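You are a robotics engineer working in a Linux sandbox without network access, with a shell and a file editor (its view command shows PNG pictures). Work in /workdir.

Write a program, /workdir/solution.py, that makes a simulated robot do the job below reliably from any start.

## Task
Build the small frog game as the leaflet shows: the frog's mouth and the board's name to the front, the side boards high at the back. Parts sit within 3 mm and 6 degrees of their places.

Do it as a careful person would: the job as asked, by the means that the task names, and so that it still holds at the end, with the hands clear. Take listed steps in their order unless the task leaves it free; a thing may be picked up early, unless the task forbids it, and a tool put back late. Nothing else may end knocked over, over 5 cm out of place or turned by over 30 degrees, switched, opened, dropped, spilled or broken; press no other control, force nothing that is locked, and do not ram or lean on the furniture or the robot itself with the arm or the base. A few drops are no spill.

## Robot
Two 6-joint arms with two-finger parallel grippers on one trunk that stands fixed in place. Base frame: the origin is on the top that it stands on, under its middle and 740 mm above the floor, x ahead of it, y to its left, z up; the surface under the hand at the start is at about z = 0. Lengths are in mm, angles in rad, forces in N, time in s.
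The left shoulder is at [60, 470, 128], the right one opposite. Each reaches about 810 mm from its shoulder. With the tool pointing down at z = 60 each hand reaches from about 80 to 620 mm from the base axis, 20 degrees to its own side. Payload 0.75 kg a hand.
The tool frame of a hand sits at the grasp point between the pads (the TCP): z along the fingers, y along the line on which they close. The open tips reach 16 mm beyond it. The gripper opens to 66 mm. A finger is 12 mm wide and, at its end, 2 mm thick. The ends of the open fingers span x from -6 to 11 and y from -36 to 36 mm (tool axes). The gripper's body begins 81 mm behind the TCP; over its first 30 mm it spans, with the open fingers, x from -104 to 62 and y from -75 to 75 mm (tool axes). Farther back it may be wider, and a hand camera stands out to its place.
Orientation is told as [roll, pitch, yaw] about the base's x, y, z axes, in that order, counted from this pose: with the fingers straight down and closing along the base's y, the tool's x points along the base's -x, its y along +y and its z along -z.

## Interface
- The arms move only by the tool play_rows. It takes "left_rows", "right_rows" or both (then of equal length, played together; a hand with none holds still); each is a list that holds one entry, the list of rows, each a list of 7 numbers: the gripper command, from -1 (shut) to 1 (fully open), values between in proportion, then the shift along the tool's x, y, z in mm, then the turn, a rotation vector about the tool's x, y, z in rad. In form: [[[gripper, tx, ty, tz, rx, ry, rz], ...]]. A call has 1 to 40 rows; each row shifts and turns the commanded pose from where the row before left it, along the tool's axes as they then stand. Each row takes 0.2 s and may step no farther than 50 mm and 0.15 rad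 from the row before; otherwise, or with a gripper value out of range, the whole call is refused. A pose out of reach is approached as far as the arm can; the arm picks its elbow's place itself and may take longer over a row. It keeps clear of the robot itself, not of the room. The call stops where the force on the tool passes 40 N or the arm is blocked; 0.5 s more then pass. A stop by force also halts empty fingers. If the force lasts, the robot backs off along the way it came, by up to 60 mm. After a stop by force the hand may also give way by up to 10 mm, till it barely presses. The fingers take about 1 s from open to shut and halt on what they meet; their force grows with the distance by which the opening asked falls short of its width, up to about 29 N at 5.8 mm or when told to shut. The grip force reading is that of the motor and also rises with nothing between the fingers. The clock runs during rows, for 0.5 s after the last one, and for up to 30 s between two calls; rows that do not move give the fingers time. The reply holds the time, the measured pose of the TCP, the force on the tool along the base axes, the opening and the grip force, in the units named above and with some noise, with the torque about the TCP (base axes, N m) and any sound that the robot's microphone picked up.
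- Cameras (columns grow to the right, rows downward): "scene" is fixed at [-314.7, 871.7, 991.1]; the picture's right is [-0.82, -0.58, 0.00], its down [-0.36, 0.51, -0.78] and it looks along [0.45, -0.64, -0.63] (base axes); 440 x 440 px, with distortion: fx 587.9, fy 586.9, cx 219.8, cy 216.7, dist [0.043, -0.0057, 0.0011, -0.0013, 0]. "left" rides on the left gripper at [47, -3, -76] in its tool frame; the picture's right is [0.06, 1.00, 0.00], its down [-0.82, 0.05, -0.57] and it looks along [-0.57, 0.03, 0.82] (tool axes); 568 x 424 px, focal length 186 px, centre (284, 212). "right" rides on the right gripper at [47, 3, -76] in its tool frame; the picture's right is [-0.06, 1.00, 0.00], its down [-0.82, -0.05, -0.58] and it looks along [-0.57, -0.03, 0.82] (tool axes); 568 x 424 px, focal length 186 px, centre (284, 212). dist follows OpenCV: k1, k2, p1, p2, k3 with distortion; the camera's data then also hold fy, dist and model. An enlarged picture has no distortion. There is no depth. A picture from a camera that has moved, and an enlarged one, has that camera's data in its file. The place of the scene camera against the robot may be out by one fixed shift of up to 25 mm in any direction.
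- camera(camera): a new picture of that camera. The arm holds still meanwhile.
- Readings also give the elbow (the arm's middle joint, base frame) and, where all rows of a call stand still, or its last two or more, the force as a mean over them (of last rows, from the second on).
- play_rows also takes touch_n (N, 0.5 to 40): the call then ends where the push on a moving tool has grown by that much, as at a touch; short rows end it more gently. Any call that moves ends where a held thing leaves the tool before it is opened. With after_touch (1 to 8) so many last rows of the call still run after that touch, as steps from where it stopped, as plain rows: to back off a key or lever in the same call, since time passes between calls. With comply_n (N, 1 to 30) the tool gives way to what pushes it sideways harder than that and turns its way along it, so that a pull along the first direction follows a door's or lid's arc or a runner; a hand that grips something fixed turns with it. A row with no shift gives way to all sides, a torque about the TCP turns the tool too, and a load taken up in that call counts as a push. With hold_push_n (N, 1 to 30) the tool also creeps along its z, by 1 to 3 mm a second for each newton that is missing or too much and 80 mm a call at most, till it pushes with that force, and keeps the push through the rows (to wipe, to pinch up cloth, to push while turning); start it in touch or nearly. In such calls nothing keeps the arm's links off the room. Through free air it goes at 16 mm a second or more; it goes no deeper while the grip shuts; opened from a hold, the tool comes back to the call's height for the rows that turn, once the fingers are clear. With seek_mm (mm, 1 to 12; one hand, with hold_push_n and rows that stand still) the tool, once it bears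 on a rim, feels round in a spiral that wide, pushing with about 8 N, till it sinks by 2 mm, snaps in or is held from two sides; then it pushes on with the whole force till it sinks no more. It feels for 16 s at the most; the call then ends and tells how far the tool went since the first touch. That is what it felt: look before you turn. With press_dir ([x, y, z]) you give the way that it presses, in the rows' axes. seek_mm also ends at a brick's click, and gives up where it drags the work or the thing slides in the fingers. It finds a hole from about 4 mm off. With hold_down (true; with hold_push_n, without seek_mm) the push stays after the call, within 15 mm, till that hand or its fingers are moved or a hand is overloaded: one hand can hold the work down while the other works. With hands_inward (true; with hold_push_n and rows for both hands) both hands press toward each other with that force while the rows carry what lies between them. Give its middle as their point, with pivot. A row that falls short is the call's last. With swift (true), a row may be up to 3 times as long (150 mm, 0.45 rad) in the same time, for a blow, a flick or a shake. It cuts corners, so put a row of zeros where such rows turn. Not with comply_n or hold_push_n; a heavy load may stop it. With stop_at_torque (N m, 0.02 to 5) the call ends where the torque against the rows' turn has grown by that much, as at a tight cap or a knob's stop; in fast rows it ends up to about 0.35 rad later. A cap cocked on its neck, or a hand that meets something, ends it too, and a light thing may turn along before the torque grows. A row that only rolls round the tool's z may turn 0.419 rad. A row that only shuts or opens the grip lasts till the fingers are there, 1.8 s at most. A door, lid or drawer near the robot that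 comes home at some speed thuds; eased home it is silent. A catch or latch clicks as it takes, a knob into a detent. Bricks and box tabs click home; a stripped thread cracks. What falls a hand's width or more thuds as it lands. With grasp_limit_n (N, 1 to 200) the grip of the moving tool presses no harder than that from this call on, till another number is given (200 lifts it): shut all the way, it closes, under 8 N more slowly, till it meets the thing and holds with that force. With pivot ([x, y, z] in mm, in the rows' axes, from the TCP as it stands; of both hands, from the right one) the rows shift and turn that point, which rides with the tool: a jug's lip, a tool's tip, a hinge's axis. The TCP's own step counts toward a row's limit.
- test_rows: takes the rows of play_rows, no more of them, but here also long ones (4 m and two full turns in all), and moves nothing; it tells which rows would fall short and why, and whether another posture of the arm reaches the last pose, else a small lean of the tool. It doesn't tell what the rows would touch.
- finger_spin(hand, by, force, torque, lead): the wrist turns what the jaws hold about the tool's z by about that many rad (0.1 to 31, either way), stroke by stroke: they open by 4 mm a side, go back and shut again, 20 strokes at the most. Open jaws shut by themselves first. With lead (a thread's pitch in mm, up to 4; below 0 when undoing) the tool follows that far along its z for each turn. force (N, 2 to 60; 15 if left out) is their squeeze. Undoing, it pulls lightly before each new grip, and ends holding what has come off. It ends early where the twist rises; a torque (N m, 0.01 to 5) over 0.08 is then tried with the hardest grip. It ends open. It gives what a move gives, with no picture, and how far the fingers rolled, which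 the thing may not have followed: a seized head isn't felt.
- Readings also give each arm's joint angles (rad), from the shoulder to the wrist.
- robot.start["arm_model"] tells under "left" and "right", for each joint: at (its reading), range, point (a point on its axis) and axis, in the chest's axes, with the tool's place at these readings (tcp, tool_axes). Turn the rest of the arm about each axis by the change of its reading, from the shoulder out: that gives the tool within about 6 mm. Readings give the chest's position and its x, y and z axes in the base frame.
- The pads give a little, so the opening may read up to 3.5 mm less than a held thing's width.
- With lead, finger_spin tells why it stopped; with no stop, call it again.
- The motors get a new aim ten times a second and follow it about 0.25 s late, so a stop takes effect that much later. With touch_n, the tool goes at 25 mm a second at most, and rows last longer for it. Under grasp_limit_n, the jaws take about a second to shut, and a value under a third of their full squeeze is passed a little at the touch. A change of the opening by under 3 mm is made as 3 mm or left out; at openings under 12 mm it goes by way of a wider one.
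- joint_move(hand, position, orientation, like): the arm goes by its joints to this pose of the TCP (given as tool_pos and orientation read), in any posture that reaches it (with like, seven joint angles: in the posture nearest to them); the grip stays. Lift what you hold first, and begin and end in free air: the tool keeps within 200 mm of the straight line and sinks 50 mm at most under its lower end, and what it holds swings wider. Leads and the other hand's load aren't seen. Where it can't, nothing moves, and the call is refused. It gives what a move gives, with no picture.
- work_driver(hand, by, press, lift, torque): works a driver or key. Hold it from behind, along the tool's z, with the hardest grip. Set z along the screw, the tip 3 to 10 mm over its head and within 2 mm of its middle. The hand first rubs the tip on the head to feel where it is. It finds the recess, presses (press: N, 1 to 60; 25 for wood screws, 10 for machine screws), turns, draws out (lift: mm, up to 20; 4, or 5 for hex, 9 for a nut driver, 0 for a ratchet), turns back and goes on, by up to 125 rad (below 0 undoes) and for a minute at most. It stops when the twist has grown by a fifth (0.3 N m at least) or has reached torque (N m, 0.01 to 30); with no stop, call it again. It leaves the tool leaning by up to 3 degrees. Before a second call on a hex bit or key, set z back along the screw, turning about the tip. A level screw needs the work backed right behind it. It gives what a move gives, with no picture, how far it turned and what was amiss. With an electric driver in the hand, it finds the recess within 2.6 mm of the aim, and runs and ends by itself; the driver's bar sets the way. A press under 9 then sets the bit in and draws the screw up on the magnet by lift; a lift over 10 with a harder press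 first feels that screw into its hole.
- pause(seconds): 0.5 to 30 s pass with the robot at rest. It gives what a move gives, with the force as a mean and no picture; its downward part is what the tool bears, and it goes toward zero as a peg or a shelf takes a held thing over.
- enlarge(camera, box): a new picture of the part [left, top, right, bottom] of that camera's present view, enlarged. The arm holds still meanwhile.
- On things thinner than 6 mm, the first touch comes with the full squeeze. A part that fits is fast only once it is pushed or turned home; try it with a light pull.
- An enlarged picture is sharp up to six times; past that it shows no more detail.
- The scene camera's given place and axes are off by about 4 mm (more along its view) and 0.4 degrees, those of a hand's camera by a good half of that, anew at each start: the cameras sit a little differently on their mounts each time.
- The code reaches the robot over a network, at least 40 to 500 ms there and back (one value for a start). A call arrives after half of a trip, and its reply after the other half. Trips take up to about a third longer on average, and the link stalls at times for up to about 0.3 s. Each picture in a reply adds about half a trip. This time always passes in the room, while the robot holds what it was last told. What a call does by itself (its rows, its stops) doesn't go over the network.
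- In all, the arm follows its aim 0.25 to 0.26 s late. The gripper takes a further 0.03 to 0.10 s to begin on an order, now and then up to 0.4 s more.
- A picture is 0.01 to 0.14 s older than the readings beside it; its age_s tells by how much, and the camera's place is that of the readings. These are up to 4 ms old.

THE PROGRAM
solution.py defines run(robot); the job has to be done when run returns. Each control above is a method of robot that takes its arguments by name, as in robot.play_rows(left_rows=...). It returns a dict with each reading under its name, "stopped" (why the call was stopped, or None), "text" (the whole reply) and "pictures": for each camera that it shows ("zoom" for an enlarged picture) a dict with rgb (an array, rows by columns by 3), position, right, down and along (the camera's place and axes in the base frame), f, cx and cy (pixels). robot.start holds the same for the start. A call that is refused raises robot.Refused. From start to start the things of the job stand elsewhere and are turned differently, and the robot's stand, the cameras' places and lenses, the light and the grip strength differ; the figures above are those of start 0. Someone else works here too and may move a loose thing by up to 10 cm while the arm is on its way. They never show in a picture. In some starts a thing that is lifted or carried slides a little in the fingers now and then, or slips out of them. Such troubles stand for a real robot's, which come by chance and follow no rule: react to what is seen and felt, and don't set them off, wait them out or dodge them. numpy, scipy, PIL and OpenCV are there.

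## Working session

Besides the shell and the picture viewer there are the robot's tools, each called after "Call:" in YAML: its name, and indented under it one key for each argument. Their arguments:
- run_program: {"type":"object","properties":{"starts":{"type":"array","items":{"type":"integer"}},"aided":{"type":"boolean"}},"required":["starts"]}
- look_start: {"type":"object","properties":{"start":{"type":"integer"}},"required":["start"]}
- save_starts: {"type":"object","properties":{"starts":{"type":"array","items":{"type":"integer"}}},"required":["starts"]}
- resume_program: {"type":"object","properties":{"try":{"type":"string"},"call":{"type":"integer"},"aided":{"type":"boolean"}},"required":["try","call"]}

Start 0 reads:
time: 0.0
left_tool_pos: [287.3, 13.7, 239.3]
left_orientation: [0.021, 0.011, -0.008]
left_wrist_force: [-0.3, 0.0, 0.0]
left_torque: [0.01, 0.02, 0.0]
left_grip_width: 66.0
left_finger_force: 0.1
left_joint angles: [1.108, 0.707, 0.0, 0.447, 0.002, 2.011, 1.1]
left_elbow: [167.0, 255.0, 316.9]
right_tool_pos: [334.5, -250.4, 241.7]
right_orientation: [-0.012, 0.016, 0.004]
right_wrist_force: [0.6, 0.4, -0.6]
right_torque: [-0.02, -0.03, -0.02]
right_grip_width: 66.0
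right_finger_force: 0.0
right_joint angles: [0.675, -0.012, 0.0, 1.541, 0.0, 1.634, 0.67]
right_elbow: [104.0, -435.0, 429.0]
chest position: [-0.2, -0.0, 127.9]
chest axes: [[1.0, 0.0, 0.0], [0.0, 1.0, 0.0], [0.0, 0.0, 1.0]]
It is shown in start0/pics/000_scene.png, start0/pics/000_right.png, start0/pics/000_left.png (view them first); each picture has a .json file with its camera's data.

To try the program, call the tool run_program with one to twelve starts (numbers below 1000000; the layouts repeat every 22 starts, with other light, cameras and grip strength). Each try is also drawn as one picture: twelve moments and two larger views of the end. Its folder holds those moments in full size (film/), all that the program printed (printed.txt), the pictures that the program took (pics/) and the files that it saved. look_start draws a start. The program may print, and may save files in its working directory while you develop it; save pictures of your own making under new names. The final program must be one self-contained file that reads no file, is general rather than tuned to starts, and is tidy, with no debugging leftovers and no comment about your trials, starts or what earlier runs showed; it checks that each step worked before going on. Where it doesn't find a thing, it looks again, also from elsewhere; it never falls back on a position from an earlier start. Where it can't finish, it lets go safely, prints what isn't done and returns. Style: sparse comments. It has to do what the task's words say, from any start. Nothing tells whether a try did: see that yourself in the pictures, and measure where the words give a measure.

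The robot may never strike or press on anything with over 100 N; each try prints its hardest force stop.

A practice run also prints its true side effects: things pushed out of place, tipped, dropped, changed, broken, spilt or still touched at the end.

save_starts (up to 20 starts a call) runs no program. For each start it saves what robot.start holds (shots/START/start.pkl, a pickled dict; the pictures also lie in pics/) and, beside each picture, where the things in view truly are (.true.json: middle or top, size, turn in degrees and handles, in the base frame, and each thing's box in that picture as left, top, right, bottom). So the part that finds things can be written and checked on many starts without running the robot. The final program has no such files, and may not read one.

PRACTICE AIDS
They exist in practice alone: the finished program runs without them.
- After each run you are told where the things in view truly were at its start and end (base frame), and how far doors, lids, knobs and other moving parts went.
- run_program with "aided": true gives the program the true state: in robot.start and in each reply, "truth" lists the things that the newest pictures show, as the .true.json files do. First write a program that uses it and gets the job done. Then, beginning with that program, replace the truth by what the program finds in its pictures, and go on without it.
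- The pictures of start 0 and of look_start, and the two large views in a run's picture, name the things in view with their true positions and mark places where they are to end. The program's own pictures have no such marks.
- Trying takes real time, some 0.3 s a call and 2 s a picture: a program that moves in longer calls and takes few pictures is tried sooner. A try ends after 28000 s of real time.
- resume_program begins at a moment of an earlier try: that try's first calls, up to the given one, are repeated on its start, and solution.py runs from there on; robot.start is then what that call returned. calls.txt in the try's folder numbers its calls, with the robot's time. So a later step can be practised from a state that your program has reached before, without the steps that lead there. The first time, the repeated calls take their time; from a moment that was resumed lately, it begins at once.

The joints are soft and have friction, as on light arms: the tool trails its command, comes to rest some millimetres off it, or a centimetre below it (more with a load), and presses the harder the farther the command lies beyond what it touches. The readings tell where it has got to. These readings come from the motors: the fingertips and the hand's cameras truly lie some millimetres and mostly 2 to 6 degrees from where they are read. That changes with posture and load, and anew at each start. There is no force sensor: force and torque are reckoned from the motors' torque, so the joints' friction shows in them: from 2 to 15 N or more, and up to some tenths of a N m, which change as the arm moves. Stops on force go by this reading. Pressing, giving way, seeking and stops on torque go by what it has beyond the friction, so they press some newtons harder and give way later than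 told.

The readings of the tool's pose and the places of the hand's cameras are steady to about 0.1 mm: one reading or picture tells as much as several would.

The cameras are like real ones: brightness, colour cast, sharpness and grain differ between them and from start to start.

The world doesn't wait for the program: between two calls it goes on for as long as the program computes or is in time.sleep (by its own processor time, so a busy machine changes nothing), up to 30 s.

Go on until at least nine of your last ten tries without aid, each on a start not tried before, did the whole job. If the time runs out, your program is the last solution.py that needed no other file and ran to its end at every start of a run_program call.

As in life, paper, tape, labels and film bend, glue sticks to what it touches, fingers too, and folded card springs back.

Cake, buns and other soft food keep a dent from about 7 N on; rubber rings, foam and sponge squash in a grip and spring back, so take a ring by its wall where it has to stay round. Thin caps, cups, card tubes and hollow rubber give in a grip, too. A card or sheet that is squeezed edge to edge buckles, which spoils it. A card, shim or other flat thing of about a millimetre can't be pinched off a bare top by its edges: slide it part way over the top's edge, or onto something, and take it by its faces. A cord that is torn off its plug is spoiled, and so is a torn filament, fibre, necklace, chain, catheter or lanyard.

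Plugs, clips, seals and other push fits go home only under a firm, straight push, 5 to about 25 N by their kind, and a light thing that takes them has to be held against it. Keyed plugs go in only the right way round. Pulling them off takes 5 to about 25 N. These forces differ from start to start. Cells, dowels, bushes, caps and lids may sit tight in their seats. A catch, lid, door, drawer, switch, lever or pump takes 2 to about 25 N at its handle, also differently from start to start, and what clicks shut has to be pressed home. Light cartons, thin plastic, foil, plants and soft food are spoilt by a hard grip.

```bash
cd /workdir; ls -laR . | head -50; cat start0/pics/*.json; nproc; python3 -V
```

```text
.:
total 16
drwxr-xr-x  4 agent agent 4096 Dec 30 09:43 .
drwxr-xr-x 22 root  root  4096 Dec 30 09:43 ..
drwxr-xr-x  2 agent agent 4096 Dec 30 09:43 pics
drwxr-xr-x  3 agent agent 4096 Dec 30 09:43 start0

./pics:
total 8
drwxr-xr-x 2 agent agent 4096 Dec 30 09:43 .
drwxr-xr-x 4 agent agent 4096 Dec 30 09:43 ..

./start0:
total 12
drwxr-xr-x 3 agent agent 4096 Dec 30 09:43 .
drwxr-xr-x 4 agent agent 4096 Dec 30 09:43 ..
drwxr-xr-x 2 agent agent 4096 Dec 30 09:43 pics

./start0/pics:
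total 1120
drwxr-xr-x 2 agent agent   4096 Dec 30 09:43 .
drwxr-xr-x 3 agent agent   4096 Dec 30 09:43 ..
-rw-r--r-- 1 agent agent    192 Jan  1  1970 000_left.json
-rw-r--r-- 1 agent agent 380029 Jan  1  1970 000_left.png
-rw-r--r-- 1 agent agent    198 Jan  1  1970 000_right.json
-rw-r--r-- 1 agent agent 386669 Jan  1  1970 000_right.png
-rw-r--r-- 1 agent agent    275 Jan  1  1970 000_scene.json
-rw-r--r-- 1 agent agent 355737 Jan  1  1970 000_scene.png
{"position": [240.2, 8.7, 315.6], "right": [-0.0518, 0.9984, 0.0205], "down": [0.8234, 0.031, 0.5666], "along": [0.5651, 0.0462, -0.8238], "f": 186.5, "cx": 284.0, "cy": 212.0, "age_s": 0.039}{"position": [289.1, -245.5, 318.4], "right": [0.0554, 0.9984, -0.0139], "down": [0.8258, -0.0379, 0.5627], "along": [0.5613, -0.0427, -0.8266], "f": 186.5, "cx": 284.0, "cy": 212.0, "age_s": 0.035}{"position": [-314.7, 871.7, 991.1], "right": [-0.8177, -0.5756, 0.0], "down": [-0.3619, 0.5142, -0.7776], "along": [0.4476, -0.6359, -0.6288], "f": 587.9, "cx": 219.8, "cy": 216.7, "fy": 586.9, "dist": [0.043, -0.0057, 0.0011, -0.0013, 0], "model": "radial", "age_s": 0.074}2
Python 3.13.15
```

View /workdir/start0/pics/000_scene.png

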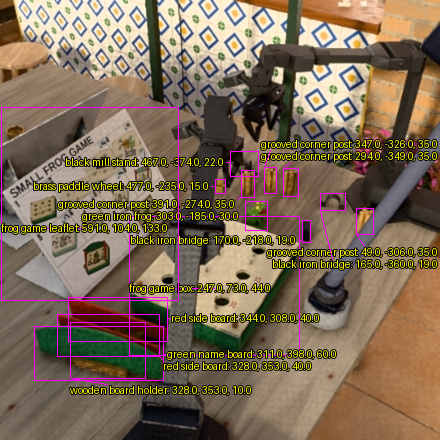

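View /workdir/start0/pics/000_right.png

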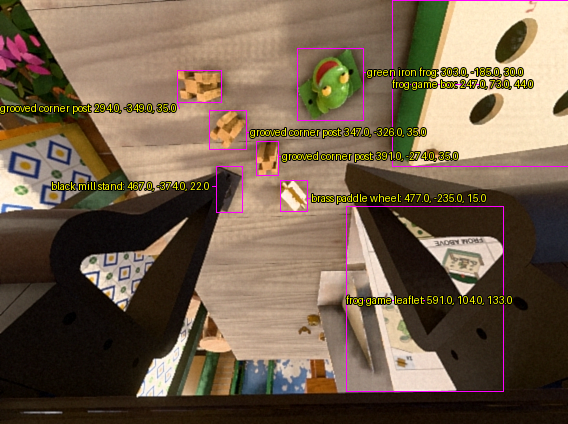

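View /workdir/start0/pics/000_left.png

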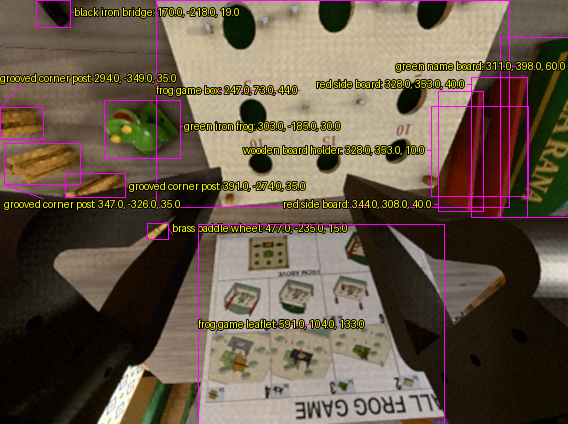

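Call:
save_starts:
  starts: [0,1,2,3,4,5,6,7,8,9,10,11,12,13,14,15,16,17,18,19]

```text
shots/0: start.pkl, pics/000_scene.true.json, pics/000_right.true.json, pics/000_left.true.json
shots/1: start.pkl, pics/000_scene.true.json, pics/000_right.true.json, pics/000_left.true.json
shots/2: start.pkl, pics/000_scene.true.json, pics/000_right.true.json, pics/000_left.true.json
shots/3: start.pkl, pics/000_scene.true.json, pics/000_right.true.json, pics/000_left.true.json
shots/4: start.pkl, pics/000_scene.true.json, pics/000_right.true.json, pics/000_left.true.json
shots/5: start.pkl, pics/000_scene.true.json, pics/000_right.true.json, pics/000_left.true.json
shots/6: start.pkl, pics/000_scene.true.json, pics/000_right.true.json, pics/000_left.true.json
shots/7: start.pkl, pics/000_scene.true.json, pics/000_right.true.json, pics/000_left.true.json
shots/8: start.pkl, pics/000_scene.true.json, pics/000_right.true.json, pics/000_left.true.json
shots/9: start.pkl, pics/000_scene.true.json, pics/000_right.true.json, pics/000_left.true.json
shots/10: start.pkl, pics/000_scene.true.json, pics/000_right.true.json, pics/000_left.true.json
shots/11: start.pkl, pics/000_scene.true.json, pics/000_right.true.json, pics/000_left.true.json
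shots/12: start.pkl, pics/000_scene.true.json, pics/000_right.true.json, pics/000_left.true.json
shots/13: start.pkl, pics/000_scene.true.json, pics/000_right.true.json, pics/000_left.true.json
shots/14: start.pkl, pics/000_scene.true.json, pics/000_right.true.json, pics/000_left.true.json
shots/15: start.pkl, pics/000_scene.true.json, pics/000_right.true.json, pics/000_left.true.json
shots/16: start.pkl, pics/000_scene.true.json, pics/000_right.true.json, pics/000_left.true.json
shots/17: start.pkl, pics/000_scene.true.json, pics/000_right.true.json, pics/000_left.true.json
shots/18: start.pkl, pics/000_scene.true.json, pics/000_right.true.json, pics/000_left.true.json
shots/19: start.pkl, pics/000_scene.true.json, pics/000_right.true.json, pics/000_left.true.json
```

Call:
look_start:
  start: 1

```text
time: 0.0
left_tool_pos: [339.6, 93.5, 239.1]
left_orientation: [0.018, 0.014, -0.007]
left_wrist_force: [-0.6, 0.0, 0.0]
left_torque: [0.04, 0.0, -0.01]
left_grip_width: 65.9
left_finger_force: 0.1
left_joint angles: [0.93, 0.435, 0.0, 0.923, 0.002, 1.806, 0.923]
left_elbow: [168.0, 325.1, 375.2]
right_tool_pos: [338.3, -245.8, 240.5]
right_orientation: [-0.012, 0.016, 0.004]
right_wrist_force: [1.0, 0.2, 0.4]
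right_torque: [0.02, 0.02, 0.03]
right_grip_width: 65.9
right_finger_force: 0.2
right_joint angles: [0.679, 0.007, 0.0, 1.52, 0.0, 1.634, 0.674]
right_elbow: [107.9, -430.9, 427.8]
chest position: [-0.1, 0.1, 127.9]
chest axes: [[1.0, 0.0, 0.0], [0.0, 1.0, 0.0], [0.0, 0.0, 1.0]]
pictures: runs/002_start1/pics/000_scene.png, runs/002_start1/pics/000_right.png, runs/002_start1/pics/000_left.png
```

```bash
cd /workdir; ls; ls shots/0 shots/0/pics; cat shots/0/pics/000_scene.true.json; python3 -c "
import pickle
d=pickle.load(open('shots/0/start.pkl','rb'))
for k,v in d.items():
    if k!='pictures': print(k, v)
"
```

```text
pics
runs
shots
start0
shots/0:
pics
start.pkl

shots/0/pics:
000_left.json
000_left.png
000_left.true.json
000_right.json
000_right.png
000_right.true.json
000_scene.json
000_scene.png
000_scene.true.json
{"time_s": 0.0, "things": [{"name": "frog game box", "centre": [247.0, 73.0, 44.0], "size": [320.0, 270.0, 88.0], "yaw": -83.0, "tilt": 0, "foot_top_z": [0.0, 88.0], "box": [129, 216, 299, 355]}, {"name": "grooved corner post", "centre": [391.0, -274.0, 35.0], "size": [26.0, 26.0, 70.0], "yaw": 93.0, "tilt": 0, "foot_top_z": [0.0, 70.0], "box": [241, 170, 254, 197]}, {"name": "grooved corner post", "centre": [294.0, -349.0, 35.0], "size": [26.0, 26.0, 70.0], "yaw": -101.0, "tilt": 0, "foot_top_z": [0.0, 70.0], "box": [283, 168, 298, 196]}, {"name": "grooved corner post", "centre": [347.0, -326.0, 35.0], "size": [26.0, 26.0, 70.0], "yaw": 46.0, "tilt": 0, "foot_top_z": [0.0, 70.0], "box": [264, 167, 276, 193]}, {"name": "grooved corner post", "centre": [49.0, -306.0, 35.0], "size": [26.0, 26.0, 70.0], "yaw": -89.0, "tilt": 0, "foot_top_z": [0.0, 70.0], "box": [356, 208, 373, 234]}, {"name": "green name board", "centre": [311.0, 398.0, 60.0], "size":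 [268.0, 6.0, 108.0], "yaw": 20.0, "tilt": 0, "foot_top_z": [6.0, 114.0], "box": [34, 326, 163, 380]}, {"name": "red side board", "centre": [328.0, 353.0, 40.0], "size": [218.0, 6.0, 68.0], "yaw": 20.0, "tilt": 0, "foot_top_z": [6.0, 74.0], "box": [57, 314, 159, 356]}, {"name": "red side board", "centre": [344.0, 308.0, 40.0], "size": [218.0, 6.0, 68.0], "yaw": 20.0, "tilt": 0, "foot_top_z": [6.0, 74.0], "box": [68, 297, 167, 341]}, {"name": "green iron frog", "centre": [303.0, -185.0, 30.0], "size": [78.0, 57.0, 60.0], "yaw": -58.0, "tilt": 0, "foot_top_z": [0.0, 60.0], "box": [245, 201, 267, 230]}, {"name": "black mill stand", "centre": [467.0, -374.0, 22.0], "size": [92.0, 46.0, 43.0], "yaw": 150.0, "tilt": 0, "foot_top_z": [0.0, 43.0], "box": [230, 151, 258, 176]}, {"name": "brass paddle wheel", "centre": [477.0, -235.0, 15.0], "size": [72.0, 30.0, 30.0], "yaw": -145.0, "tilt": 0, "foot_top_z": [0.0, 30.0], "box": [215, 179, 225, 193]}, {"name": "black iron bridge", "centre": [170.0, -218.0, 19.0], "size": [66.0, 18.0, 39.0], "yaw": 119.0, "tilt": 0, "foot_top_z": [0.0, 39.0], "box": [302, 220, 310, 242]}, {"name": "black iron bridge", "centre": [165.0, -360.0, 19.0], "size": [66.0, 18.0, 39.0], "yaw": 20.0, "tilt": 0, "foot_top_z": [0.0, 39.0], "box": [320, 193, 345, 210]}, {"name": "frog game leaflet", "centre": [591.0, 104.0, 133.0], "size": [420.0, 193.0, 265.0], "yaw": -85.0, "tilt": 0, "foot_top_z": [0.0, 265.0], "box": [1, 107, 178, 300]}, {"name": "wooden board holder", "centre": [328.0, 353.0, 10.0], "size": [124.0, 120.0, 20.0], "yaw": -70.0, "tilt": 0, "foot_top_z": [0.0, 20.0], "box": [70, 322, 145, 378]}]}stopped None
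text time: 0.0
left_tool_pos: [287.3, 13.7, 239.3]
left_orientation: [0.021, 0.011, -0.008]
left_wrist_force: [-0.3, 0.0, 0.0]
left_torque: [0.01, 0.02, 0.0]
left_grip_width: 66.0
left_finger_force: 0.1
left_joint angles: [1.108, 0.707, 0.0, 0.447, 0.002, 2.011, 1.1]
left_elbow: [167.0, 255.0, 316.9]
right_tool_pos: [334.5, -250.4, 241.7]
right_orientation: [-0.012, 0.016, 0.004]
right_wrist_force: [0.6, 0.4, -0.6]
right_torque: [-0.02, -0.03, -0.02]
right_grip_width: 66.0
right_finger_force: 0.0
right_joint angles: [0.675, -0.012, 0.0, 1.541, 0.0, 1.634, 0.67]
right_elbow: [104.0, -435.0, 429.0]
chest position: [-0.2, -0.0, 127.9]
chest axes: [[1.0, 0.0, 0.0], [0.0, 1.0, 0.0], [0.0, 0.0, 1.0]]
time 0.0
left_tool_pos [287.3, 13.7, 239.3]
left_orientation [0.021, 0.011, -0.008]
left_wrist_force [-0.3, 0.0, 0.0]
left_torque [0.01, 0.02, 0.0]
left_grip_width 66.0
left_finger_force 0.1
left_joint angles [1.108, 0.707, 0.0, 0.447, 0.002, 2.011, 1.1]
left_elbow [167.0, 255.0, 316.9]
right_tool_pos [334.5, -250.4, 241.7]
right_orientation [-0.012, 0.016, 0.004]
right_wrist_force [0.6, 0.4, -0.6]
right_torque [-0.02, -0.03, -0.02]
right_grip_width 66.0
right_finger_force 0.0
right_joint angles [0.675, -0.012, 0.0, 1.541, 0.0, 1.634, 0.67]
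right_elbow [104.0, -435.0, 429.0]
chest position [-0.2, -0.0, 127.9]
chest axes [[1.0, 0.0, 0.0], [0.0, 1.0, 0.0], [0.0, 0.0, 1.0]]
arm_model {'left': {'at': [1.10811, 0.70686, 0.0, 0.44698, 0.00105, 2.01097, 1.09973], 'range': [[-3.05433, 3.05433], [-1.81514, 1.22173], [0.0, 0.0], [0.03491, 3.10669], [-3.05433, 3.05433], [-1.8326, 2.19911], [-3.05433, 3.05433]], 'point': [[60.0, 470.0, -48.0], [60.0, 470.0, 0.0], [60.0, 470.0, 0.0], [167.2, 255.1, 189.5], [248.8, 91.5, 270.5], [289.6, 9.7, 311.0], [288.4, 11.8, 206.3]], 'axis': [[0.0, 0.0, -1.0], [0.8949, 0.4464, 0.0], [0.0, 0.0, 0.0], [0.8949, 0.4464, 0.0], [-0.4081, 0.8182, -0.405], [0.895, 0.446, -0.001], [0.0113, -0.0204, 0.9997]], 'slides': [False, False, False, False, False, False, False], 'tcp': [287.4, 13.8, 111.3], 'tool_axes': [[-0.9999, 0.0079, 0.0106], [0.0081, 0.9998, 0.0203], [-0.0105, 0.0204, -0.9997]]}, 'right': {'at': [0.67474, -0.01257, 0.0, 1.54113, -0.00017, 1.63363, 0.67003], 'range': [[-3.05433, 3.05433], [-1.81514, 1.22173], [0.0, 0.0], [0.03491, 3.10669], [-3.05433, 3.05433], [-1.8326, 2.19911], [-3.05433, 3.05433]], 'point': [[60.0, -470.0, -48.0], [60.0, -470.0, 0.0], [60.0, -470.0, 0.0], [103.5, -435.2, 300.8], [259.6, -310.3, 309.2], [337.6, -247.9, 313.4], [335.9, -249.3, 208.7]], 'axis': [[0.0, 0.0, 1.0], [-0.6248, 0.7808, 0.0], [0.0, 0.0, 0.0], [-0.6248, 0.7808, 0.0], [0.7801, 0.6242, 0.0422], [-0.6248, 0.7808, -0.0002], [-0.0159, -0.013, -0.9998]], 'slides': [False, False, False, False, False, False, False], 'tcp': [334.5, -250.5, 113.7], 'tool_axes': [[-0.9999, -0.0039, 0.0152], [-0.0041, 0.9999, -0.013], [-0.0151, -0.013, -0.9998]]}}
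```

View /workdir/runs/002_start1/pics/000_scene.png

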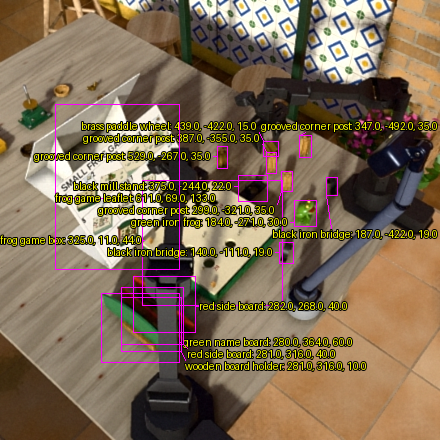

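```bash
cd /workdir; cat > /tmp/t.py <<'E'
import json,pickle,numpy as np,cv2
ims=[]
for s in range(20):
    T={}
    for c in ['scene','left','right']:
        for t in json.load(open(f'shots/{s}/pics/000_{c}.true.json'))['things']:
            T[(t['name'],tuple(t['centre']))]=t
    d=pickle.load(open(f'shots/{s}/start.pkl','rb'))
    print('==',s,d['left_tool_pos'],d['right_tool_pos'],np.round(d['pictures']['scene']['position']),round(d['pictures']['scene']['f']), d['chest position'], d['arm_model']['left']['point'][1])
    print('; '.join(f"{k[0].split()[-1]} {[int(v) for v in t['centre']]} {int(t['yaw'])}"+(f" t{t['tilt']}" if t['tilt'] else '') for k,t in sorted(T.items())))
    print(set((t['name'],tuple(t['size'])) for t in T.values()) if s in (1,2) else '')
    ims.append(d['pictures']['scene']['rgb'])
for k in range(2):
    a=ims[k*10:k*10+10]+[ims[0]*0]*2
    cv2.imwrite(f'pics/sc{k}.png',np.vstack([np.hstack(a[i*4:i*4+4]) for i in range(3)])[:,:,::-1])
E
python3 /tmp/t.py
```

```text
== 0 [287.3, 13.7, 239.3] [334.5, -250.4, 241.7] [-315.  872.  991.] 588 [-0.2, -0.0, 127.9] [60.0, 470.0, 0.0]
bridge [165, -360, 19] 20; bridge [170, -218, 19] 119; stand [467, -374, 22] 150; wheel [477, -235, 15] -145; box [247, 73, 44] -83; leaflet [591, 104, 133] -85; frog [303, -185, 30] -58; board [311, 398, 60] 20; post [49, -306, 35] -89; post [294, -349, 35] -101; post [347, -326, 35] 46; post [391, -274, 35] 93; board [328, 353, 40] 20; board [344, 308, 40] 20; holder [328, 353, 10] -70

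== 1 [339.6, 93.5, 239.1] [338.3, -245.8, 240.5] [-373.  789. 1435.] 588 [-0.1, 0.1, 127.9] [60.0, 470.0, 0.0]
bridge [140, -111, 19] 107; bridge [187, -422, 19] 138; stand [375, -244, 22] -91; wheel [439, -422, 15] -26; box [325, 11, 44] -88; leaflet [611, 69, 133] -85; frog [184, -271, 30] -66; board [280, 364, 60] 1; post [299, -321, 35] 130; post [347, -492, 35] -84; post [387, -355, 35] 136; post [529, -267, 35] 89; board [281, 316, 40] 1; board [282, 268, 40] 1; holder [281, 316, 10] -89
{('frog game leaflet', (420.0, 193.0, 265.0)), ('grooved corner post', (26.0, 26.0, 70.0)), ('green iron frog', (78.0, 57.0, 60.0)), ('frog game box', (320.0, 270.0, 88.0)), ('red side board', (218.0, 6.0, 68.0)), ('wooden board holder', (124.0, 120.0, 20.0)), ('green name board', (268.0, 6.0, 108.0)), ('black iron bridge', (66.0, 18.0, 39.0)), ('black mill stand', (92.0, 46.0, 43.0)), ('brass paddle wheel', (72.0, 30.0, 30.0))}
== 2 [277.6, 82.1, 288.8] [396.0, -468.5, 280.8] [ -582. -1174.   990.] 588 [-0.1, 0.2, 128.1] [60.0, 470.0, 0.0]
bridge [142, -66, 19] 114; bridge [386, -309, 19] -142; stand [334, -423, 22] 5; wheel [172, -361, 15] 105; box [347, 50, 44] -91; leaflet [652, 120, 133] -87; frog [292, -178, 30] -77; board [299, 413, 60] -15; post [107, -227, 35] 47; post [295, -276, 35] 41; post [451, -267, 35] 22; post [451, -190, 35] -124; board [275, 320, 40] -15; board [287, 366, 40] -15; holder [287, 366, 10] -105
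{('frog game leaflet', (420.0, 193.0, 265.0)), ('grooved corner post', (26.0, 26.0, 70.0)), ('green iron frog', (78.0, 57.0, 60.0)), ('frog game box', (320.0, 270.0, 88.0)), ('red side board', (218.0, 6.0, 68.0)), ('wooden board holder', (124.0, 120.0, 20.0)), ('green name board', (268.0, 6.0, 108.0)), ('black iron bridge', (66.0, 18.0, 39.0)), ('black mill stand', (92.0, 46.0, 43.0)), ('brass paddle wheel', (72.0, 30.0, 30.0))}
== 3 [286.8, 29.5, 239.1] [303.6, -288.5, 339.5] [-328.  414.  859.] 338 [-0.2, 0.1, 127.9] [60.0, 470.0, 0.0]
bridge [174, -384, 19] -12; bridge [212, -225, 19] 178; stand [1, -284, 22] -51; wheel [248, -453, 15] -160; box [273, 43, 44] -85; leaflet [556, 7, 133] -92; frog [59, -122, 30] -65; board [235, 356, 60] 0; post [197, -290, 35] -144; post [263, -316, 35] -144; post [320, -393, 35] 98; post [374, -258, 35] -175; board [234, 260, 40] 0; board [234, 308, 40] 0; holder [234, 308, 10] -90

== 4 [287.3, 19.1, 238.9] [394.2, -405.0, 242.0] [   0.  110. 1092.] 378 [-0.0, -0.1, 127.9] [60.0, 470.0, 0.0]
bridge [215, -444, 19] -21; bridge [275, -163, 19] -26; stand [378, -301, 22] -147; wheel [531, -455, 15] -108; box [278, 29, 44] -176; leaflet [624, -29, 133] -79; frog [241, -248, 30] -115; board [392, 355, 60] -3; post [278, -348, 35] -50; post [366, -203, 35] 77; post [404, -451, 35] 139; post [428, -170, 35] 176; board [386, 259, 40] -3; board [389, 307, 40] -3; holder [389, 307, 10] -93

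== 5 [394.8, 468.5, 202.2] [264.8, -324.9, 329.3] [-108.  694.  712.] 385 [-0.1, -0.1, 128.0] [60.0, 470.0, 0.0]
bridge [100, -95, 19] -15; bridge [349, -378, 19] -114; stand [266, -455, 22] -83; wheel [162, -347, 15] -66; box [301, -15, 44] -91; frog [228, -246, 30] -109; board [182, 316, 60] 10; post [32, -98, 35] -166; post [315, -252, 35] -70; post [414, -242, 35] -93; post [486, -233, 35] 150; board [191, 269, 40] 10; board [200, 222, 40] 10; holder [191, 269, 10] -80

== 6 [342.2, 88.3, 260.9] [376.9, -310.1, 241.8] [ -12.   12. 1044.] 419 [-0.2, -0.2, 127.9] [60.0, 470.0, 0.0]
bridge [348, -458, 19] -132; bridge [517, -352, 19] -167; stand [318, -245, 22] -90; wheel [140, -281, 15] 76; box [265, -6, 44] 17; leaflet [605, 47, 133] -82; frog [244, -264, 30] -86; board [335, 354, 60] 8; post [396, -238, 35] -148; post [449, -216, 35] 76; post [456, -283, 35] -76; post [508, -219, 35] 49; board [341, 307, 40] 8; board [348, 259, 40] 8; holder [341, 307, 10] -82

== 7 [286.3, 32.4, 238.4] [373.6, -362.3, 279.8] [-213.  972. 1382.] 588 [-0.1, 0.1, 128.0] [60.0, 470.0, 0.0]
bridge [67, -239, 19] 115; bridge [437, -230, 19] 155; stand [269, -336, 22] -31; wheel [597, -335, 15] 2; box [353, 24, 44] -87; leaflet [645, 102, 133] -91; frog [238, -202, 30] 147; board [277, 363, 60] 7; post [345, -472, 35] -29; post [363, -237, 35] 117; post [381, -360, 35] -52; post [451, -320, 35] 170; board [283, 315, 40] 7; board [289, 268, 40] 7; holder [283, 315, 10] -83

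== 8 [284.0, 50.0, 269.7] [322.3, -266.2, 269.9] [ -275. -1081.  1408.] 588 [0.1, 0.1, 128.0] [60.0, 470.0, 0.0]
bridge [221, -412, 19] -54; bridge [493, -265, 19] -2; stand [409, -292, 22] 93; wheel [175, -308, 15] 13; box [357, 25, 44] -92; leaflet [645, 108, 133] -89; frog [323, -262, 30] -105; board [300, 350, 60] -20; post [122, -166, 35] -45; post [283, -358, 35] -77; post [464, -480, 35] 136; post [541, -459, 35] -52; board [267, 260, 40] -20; board [284, 305, 40] -20; holder [284, 305, 10] -110

== 9 [286.9, 21.9, 238.7] [330.8, -254.9, 240.9] [  25. -929. 1137.] 558 [0.1, 0.0, 128.1] [60.0, 470.0, 0.0]
bridge [388, -367, 19] -35; bridge [530, -347, 19] 175; stand [123, -103, 22] 60; wheel [427, -283, 15] 84; box [358, -19, 44] -92; leaflet [636, 15, 133] -83; frog [276, -283, 30] 101; board [373, 344, 60] -27; post [220, -390, 35] 109; post [363, -224, 35] 123; post [473, -461, 35] -27; post [506, -255, 35] 160; board [329, 259, 40] -27; board [351, 301, 40] -27; holder [351, 301, 10] -117

== 10 [280.7, 69.1, 264.4] [314.1, -160.7, 240.1] [-274. -898. 1496.] 588 [0.0, -0.0, 128.0] [60.0, 470.0, 0.0]
bridge [131, -228, 19] 89; bridge [239, -486, 19] 163; stand [462, -321, 22] -5; wheel [225, -328, 15] 77; box [333, 31, 44] -92; leaflet [651, 45, 133] -91; frog [367, -219, 30] 119; board [337, 341, 60] -19; post [222, -228, 35] -43; post [488, -446, 35] -14; post [519, -140, 35] 173; post [547, -371, 35] 42; board [306, 251, 40] -19; board [321, 296, 40] -19; holder [321, 296, 10] -109

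== 11 [287.4, 15.4, 238.1] [349.3, -229.3, 240.5] [  46.  906. 1003.] 576 [-0.0, -0.1, 128.0] [60.0, 470.0, 0.0]
bridge [255, -336, 19] -158; bridge [312, -420, 19] 25; stand [590, -359, 22] 60; wheel [88, -252, 15] -167; box [350, 27, 44] -89; leaflet [619, 65, 133] -94; frog [238, -201, 30] -112; board [296, 353, 60] -3; post [118, -315, 35] -145; post [383, -247, 35] -81; post [448, -182, 35] -114; post [472, -317, 35] 30; board [292, 257, 40] -3; board [294, 305, 40] -3; holder [294, 305, 10] -93

== 12 [281.1, 67.1, 280.6] [342.7, -302.0, 299.2] [-353.  703. 1519.] 588 [-0.1, -0.0, 128.1] [60.0, 470.0, 0.0]
bridge [62, -281, 19] -97; bridge [548, -207, 19] -93; stand [339, -447, 22] -145; wheel [416, -351, 15] -19; box [315, 30, 44] -87; leaflet [619, 80, 133] -81; frog [370, -198, 30] 74; board [248, 358, 60] 5; post [197, -476, 35] -96; post [232, -394, 35] 159; post [245, -252, 35] -16; post [502, -271, 35] -84; board [252, 311, 40] 5; board [256, 263, 40] 5; holder [252, 311, 10] -85

== 13 [349.6, 51.0, 238.0] [387.5, -299.7, 240.8] [ 67. 454. 952.] 481 [-0.0, -0.0, 128.0] [60.0, 470.0, 0.0]
bridge [105, 16, 19] -80; bridge [234, -413, 19] -107; stand [316, -227, 22] -74; wheel [552, -400, 15] -65; box [355, 11, 44] -92; leaflet [619, -37, 133] -89; frog [175, -220, 30] 74; board [365, 352, 60] -9; post [228, -310, 35] -127; post [426, -185, 35] 110; post [444, -277, 35] 171; post [472, -357, 35] 38; board [350, 257, 40] -9; board [358, 304, 40] -9; holder [358, 304, 10] -99

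== 14 [344.2, 76.0, 239.5] [271.5, -227.1, 305.6] [-222.  888.  891.] 517 [0.1, -0.0, 128.0] [60.0, 470.0, 0.0]
bridge [255, -300, 19] -118; bridge [449, -233, 19] 79; stand [256, -410, 22] 78; wheel [335, -349, 15] -62; box [318, 60, 44] 87; leaflet [637, 156, 133] -97; frog [231, -196, 30] -92; board [361, 398, 60] 2; post [93, -250, 35] 23; post [101, -167, 35] 63; post [356, -422, 35] 117; post [356, -257, 35] 144; board [362, 350, 40] 2; board [364, 302, 40] 2; holder [362, 350, 10] -88

== 15 [350.2, 45.8, 238.1] [395.4, -470.7, 229.0] [ -388. -1226.  1088.] 588 [-0.0, 0.1, 127.9] [60.0, 470.0, 0.0]
bridge [204, -378, 19] 177; bridge [626, -284, 19] -95; stand [321, -267, 22] -172; wheel [430, -277, 15] -150; box [345, -36, 44] -93; leaflet [654, 40, 133] -85; frog [284, -353, 30] -92; board [268, 275, 60] -9; post [188, -452, 35] 123; post [223, -253, 35] -31; post [443, -435, 35] 117; post [538, -419, 35] -126; board [253, 180, 40] -9; board [260, 228, 40] -9; holder [260, 228, 10] -99

== 16 [327.4, 132.8, 272.7] [346.2, -233.4, 241.7] [ -813. -2078.  1490.] 588 [-0.0, -0.1, 128.3] [60.0, 470.0, 0.0]
bridge [115, -267, 19] -154; bridge [320, -347, 19] 83; stand [395, -171, 22] -156; wheel [389, -263, 15] 38; box [306, 82, 44] -5; leaflet [605, 65, 133] -90; frog [257, -134, 30] -171; board [350, 393, 60] -19; post [95, -205, 35] 171; post [123, -127, 35] 104; post [547, -264, 35] -164; post [559, -203, 35] 133; board [319, 302, 40] -19; board [334, 347, 40] -19; holder [334, 347, 10] -109

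== 17 [340.4, 91.3, 239.6] [280.3, -216.0, 309.4] [-10. 566. 788.] 419 [-0.0, 0.1, 128.1] [60.0, 470.0, 0.0]
bridge [114, -207, 19] -60; bridge [502, -415, 19] -13; stand [349, -365, 22] 171; wheel [369, -460, 15] -53; box [327, 29, 44] -172; leaflet [639, 51, 133] -89; frog [220, -239, 30] -1; board [345, 360, 60] -1; post [226, -309, 35] 135; post [247, -163, 35] 159; post [293, -449, 35] -138; post [365, -211, 35] 17; board [344, 264, 40] -1; board [345, 312, 40] -1; holder [345, 312, 10] -91

== 18 [287.2, 18.9, 238.3] [301.7, -290.5, 331.4] [ -483. -1134.  1194.] 588 [-0.1, 0.1, 128.1] [60.0, 470.0, 0.0]
bridge [93, -123, 19] 47; bridge [397, -281, 19] 24; stand [225, -414, 22] -5; wheel [287, -348, 15] 173; box [343, 7, 44] -86; leaflet [655, -1, 133] -92; frog [285, -251, 30] -128; board [341, 334, 60] -2; post [382, -410, 35] -132; post [507, -304, 35] 166; post [514, -382, 35] -27; post [633, -315, 35] 20; board [338, 238, 40] -2; board [340, 286, 40] -2; holder [340, 286, 10] -92

== 19 [285.7, 33.4, 239.3] [368.7, -296.4, 241.6] [ -98. -344.  893.] 433 [0.1, 0.2, 128.1] [60.0, 470.0, 0.0]
bridge [166, -252, 19] 165; bridge [407, -280, 19] -5; stand [261, -251, 22] 71; wheel [485, -231, 15] -84; box [226, 53, 44] 3; leaflet [595, 49, 133] -94; frog [109, -153, 30] -61; board [387, 370, 60] -27; post [3, -168, 35] 172; post [190, -196, 35] 112; post [284, -354, 35] 40; post [381, -215, 35] -111; board [343, 285, 40] -27; board [365, 328, 40] -27; holder [365, 328, 10] -117
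```

View /workdir/pics/sc0.png

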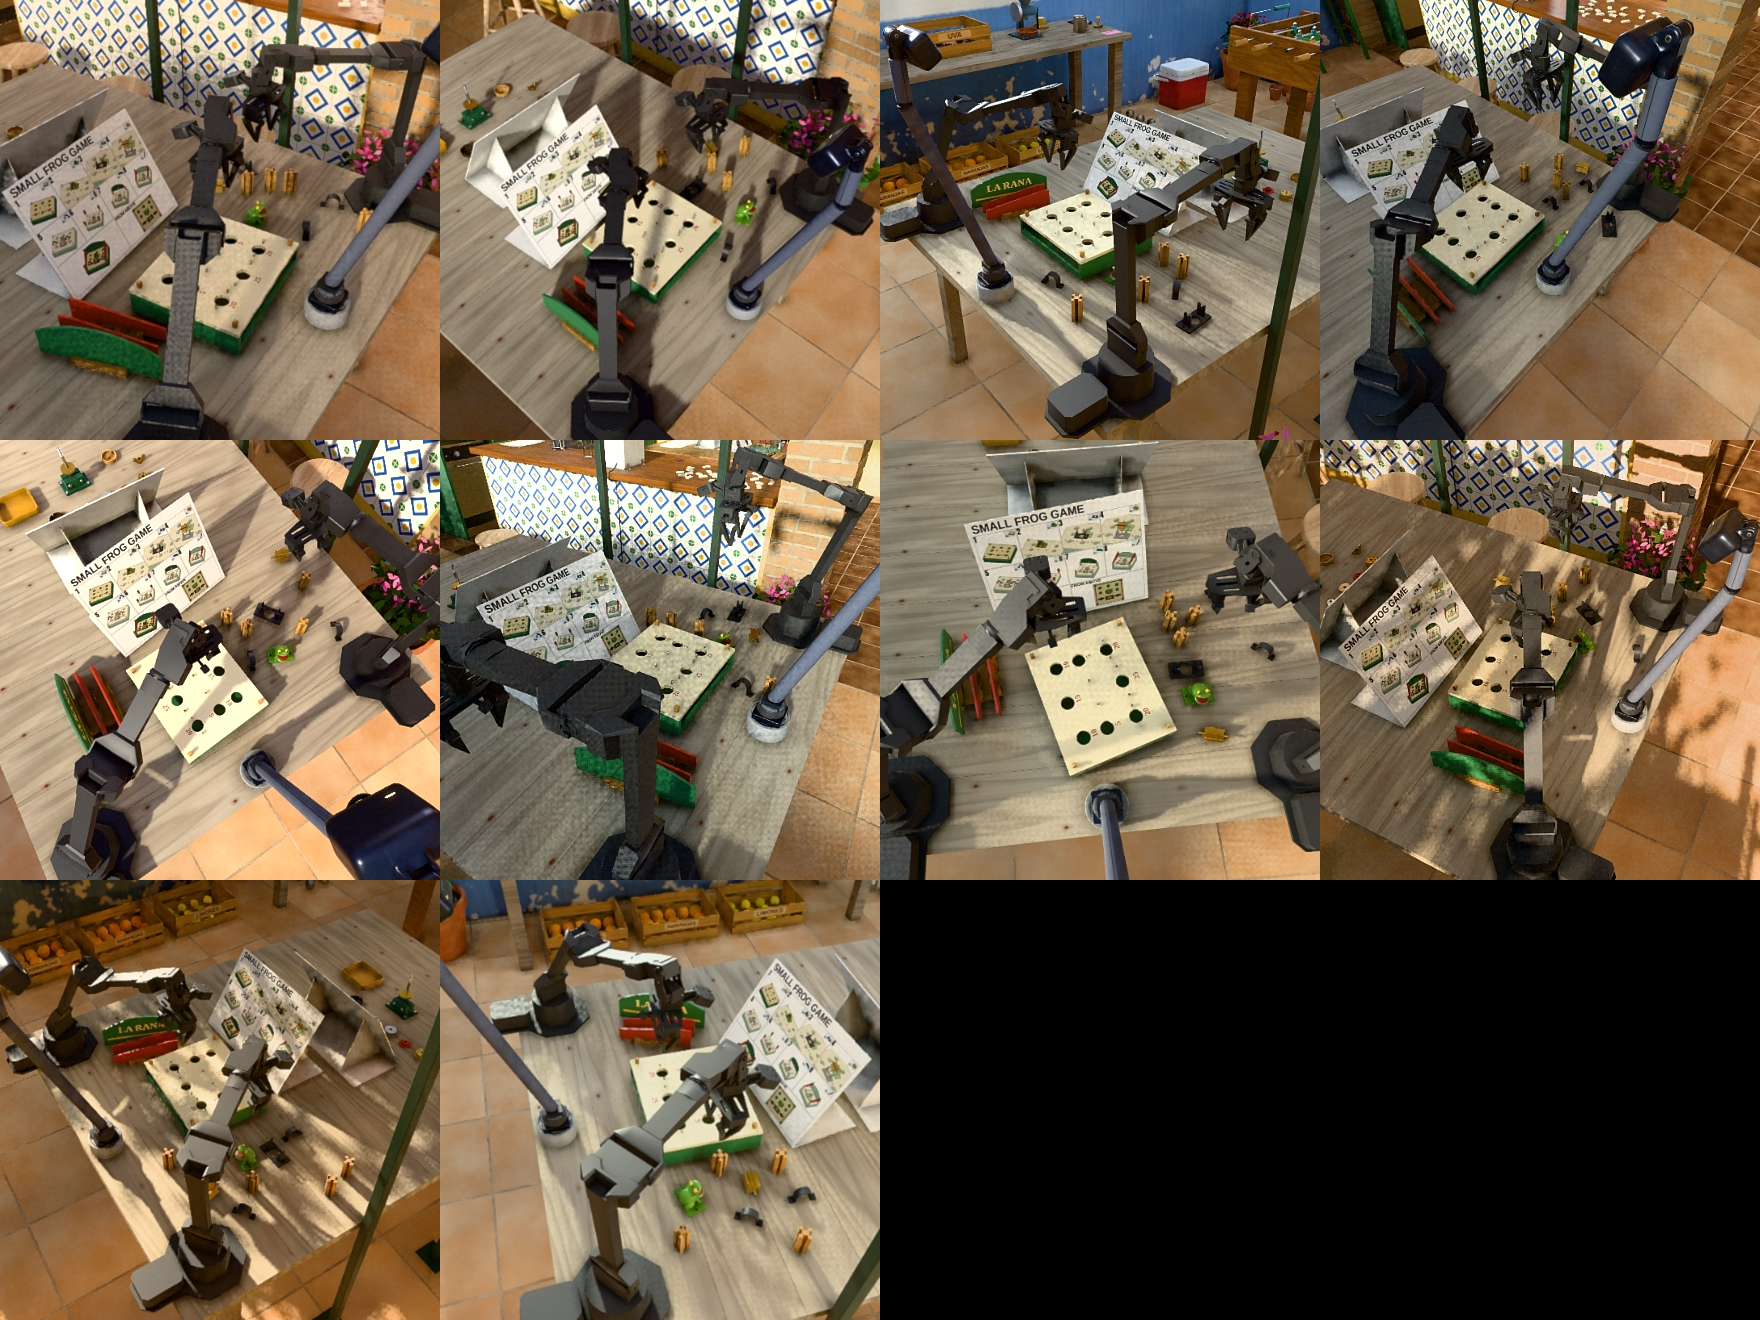

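```bash
cd /workdir; cat > solution.py <<'E'
import numpy as np, cv2
def run(robot):
    print([k for k in robot.start], robot.start.get('truth'))
    r=robot.enlarge(camera='scene', box=[80,50,220,190])
    print(r['text']); print({k:(v if k!='rgb' else v.shape) for k,v in r['pictures']['zoom'].items()})
    for b in ([80,70,155,145],[130,55,205,130],[85,105,160,180],[135,95,210,170]):
        robot.enlarge(camera='scene', box=b)
    r=robot.play_rows(left_rows=[[[1,0,0,-5,0,0,0]]])
    print(r['text'], r.keys(), r['pictures'].keys())
    r=robot.enlarge(camera='left', box=[150,200,450,424])
    print(r['text']); print({k:(v if k!='rgb' else v.shape) for k,v in r['pictures']['zoom'].items()})
    r=robot.camera(camera='left')
    print(r['text']); print({k:(v if k!='rgb' else v.shape) for k,v in r['pictures']['left'].items()})
E
```

```text
(no output)
```

Call:
run_program:
  starts: [6]
  aided: true

```text
start 6: the program ran to its end; ended at 2 s after 8 calls; force stops 0; side effects: none; picture: runs/003_start6/film.png
truly, at the start (base frame, mm): frog game box middle [265.0, -6.0, 44.0], turned 17.0 degrees; grooved corner post middle [396.0, -238.0, 35.0], turned -148.0 degrees; grooved corner post middle [449.0, -216.0, 35.0], turned 76.0 degrees; grooved corner post middle [508.0, -219.0, 35.0], turned 49.0 degrees; grooved corner post middle [456.0, -283.0, 35.0], turned -76.0 degrees; green name board middle [335.0, 354.0, 60.0], turned 8.0 degrees; red side board middle [341.0, 307.0, 40.0], turned 8.0 degrees; red side board middle [348.0, 259.0, 40.0], turned 8.0 degrees; green iron frog middle [244.0, -264.0, 30.0], turned -86.0 degrees; black mill stand middle [318.0, -245.0, 22.0], turned -90.0 degrees; brass paddle wheel middle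 [140.0, -281.0, 15.0], turned 76.0 degrees; black iron bridge middle [348.0, -458.0, 19.0], turned -132.0 degrees; black iron bridge middle [517.0, -352.0, 19.0], turned -167.0 degrees; frog game leaflet middle [605.0, 47.0, 133.0], turned -82.0 degrees; wooden board holder middle [341.0, 307.0, 10.0], turned -82.0 degrees
truly, at the end (base frame, mm): frog game box middle [265.0, -6.0, 44.0], turned 17.0 degrees; grooved corner post middle [396.0, -238.0, 35.0], turned -148.0 degrees; grooved corner post middle [449.0, -216.0, 35.0], turned 76.0 degrees; grooved corner post middle [508.0, -219.0, 35.0], turned 49.0 degrees; grooved corner post middle [456.0, -283.0, 35.0], turned -76.0 degrees; green name board middle [335.0, 354.0, 60.0], turned 8.0 degrees; red side board middle [341.0, 307.0, 40.0], turned 8.0 degrees; red side board middle [348.0, 259.0, 40.0], turned 8.0 degrees; green iron frog middle [244.0, -264.0, 30.0], turned -86.0 degrees; black mill stand middle [318.0, -245.0, 22.0], turned -90.0 degrees; brass paddle wheel middle [140.0, -281.0, 15.0], turned 76.0 degrees; black iron bridge middle [348.0, -458.0, 19.0], turned -132.0 degrees; black iron bridge middle [517.0, -352.0, 19.0], turned -167.0 degrees; frog game leaflet middle [605.0, 47.0, 133.0], turned -82.0 degrees; wooden board holder middle [341.0, 307.0, 10.0], turned -82.0 degrees
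iron bridge', 'centre': [517.0, -352.0, 19.0], 'size': [66.0, 18.0, 39.0], 'yaw': -167.0, 'tilt': 0, 'foot_top_z': [0.0, 39.0]}, {'name': 'frog game leaflet', 'centre': [605.0, 47.0, 133.0], 'size': [420.0, 193.0, 265.0], 'yaw': -82.0, 'tilt': 0, 'foot_top_z': [0.0, 265.0]}, {'name': 'wooden board holder', 'centre': [341.0, 307.0, 10.0], 'size': [124.0, 120.0, 20.0], 'yaw': -82.0, 'tilt': 0, 'foot_top_z': [0.0, 20.0]}]
3.16 times; it has an f, cx and cy of its own
{'position': array([ -12.3,   11.5, 1043.9]), 'right': array([-0.1028, -0.9947,  0.    ]), 'down': array([-0.9364,  0.0967, -0.3373]), 'along': array([ 0.3355, -0.0347, -0.9414]), 'f': 1323.5, 'cx': 438.6, 'cy': 524.2, 'age_s': 0.097, 'rgb': (440, 440, 3)}
time: 1.5
left_tool_pos: [341.1, 90.0, 266.8]
left_orientation: [0.018, 0.014, -0.005]
left_wrist_force: [-3.3, 5.0, -3.5]
left_torque: [0.0, 0.02, -0.04]
left_grip_width: 66.0
left_finger_force: 0.0
left_joint angles: [0.934, 0.497, 0.0, 0.721, 0.002, 1.946, 0.929]
left_elbow: [175.9, 313.1, 363.0]
right_tool_pos: [377.0, -310.2, 241.8]
right_orientation: [-0.009, 0.015, 0.003]
right_wrist_force: [0.3, 0.0, -0.4]
right_torque: [0.02, -0.06, -0.03]
right_grip_width: 66.0
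right_finger_force: 0.0
right_joint angles: [0.468, -0.002, 0.0, 1.527, 0.0, 1.635, 0.464]
right_elbow: [113.0, -443.1, 428.0]
left joints allow a turn about the tool's z of: [3.84, -2.094]
chest position: [-0.2, -0.2, 127.9]
chest axes: [[1.0, 0.0, 0.0], [0.0, 1.0, 0.0], [0.0, 0.0, 1.0]] dict_keys(['stopped', 'text', 'time', 'left_tool_pos', 'left_orientation', 'left_wrist_force', 'left_torque', 'left_grip_width', 'left_finger_force', 'left_joint angles', 'left_elbow', 'right_tool_pos', 'right_orientation', 'right_wrist_force', 'right_torque', 'right_grip_width', 'right_finger_force', 'right_joint angles', 'right_elbow', "left joints allow a turn about the tool's z of", 'chest position', 'chest axes', 'truth', 'pictures']) dict_keys([])
1.89 times; it has an f, cx and cy of its own
{'position': array([296.2,  85.4, 343.4]), 'right': array([-0.056 ,  0.9983,  0.0191]), 'down': array([0.8245, 0.0356, 0.5648]), 'along': array([ 0.5631,  0.0473, -0.825 ]), 'f': 353.0, 'cx': 253.7, 'cy': 22.7, 'age_s': 0.094, 'rgb': (424, 568, 3)}
taken
{'position': array([296.2,  85.4, 343.5]), 'right': array([-0.056 ,  0.9983,  0.019 ]), 'down': array([0.8245, 0.0356, 0.5649]), 'along': array([ 0.5631,  0.0473, -0.8249]), 'f': 186.5, 'cx': 284.0, 'cy': 212.0, 'age_s': 0.09, 'rgb': (424, 568, 3)}
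```

```bash
cd /workdir; ls -R runs/003_start6 | head -50; cat runs/003_start6/calls.txt; cd runs/003_start6/pics; python3 -c "
import cv2,glob,numpy as np
f=sorted(glob.glob('*zoom*.png'));print(f)
a=[cv2.resize(cv2.imread(x),(660,660),interpolation=cv2.INTER_CUBIC) for x in f[1:5]]
cv2.imwrite('/workdir/pics/leaf.png',np.vstack([np.hstack(a[:2]),np.hstack(a[2:])]))"
```

```text
runs/003_start6:
calls.txt
film
film.png
pics
printed.txt
solution.py

runs/003_start6/film:
00_0s.png
01_0s.png
02_0s.png
03_0s.png
04_0s.png
05_0s.png
06_2s.png
07_2s.png
08_2s.png
09_2s.png
10_2s.png
11_2s.png

runs/003_start6/pics:
000_left.json
000_left.png
000_right.json
000_right.png
000_scene.json
000_scene.png
001_zoom.json
001_zoom.png
002_zoom.json
002_zoom.png
003_zoom.json
003_zoom.png
004_zoom.json
004_zoom.png
005_zoom.json
005_zoom.png
007_zoom.json
007_zoom.png
008_left.json
008_left.png
1 0.1 s enlarge
2 0.2 s enlarge
3 0.3 s enlarge
4 0.6 s enlarge
5 0.7 s enlarge
6 1.5 s play_rows
7 1.6 s enlarge
8 1.7 s camera
['001_zoom.png', '002_zoom.png', '003_zoom.png', '004_zoom.png', '005_zoom.png', '007_zoom.png']
```

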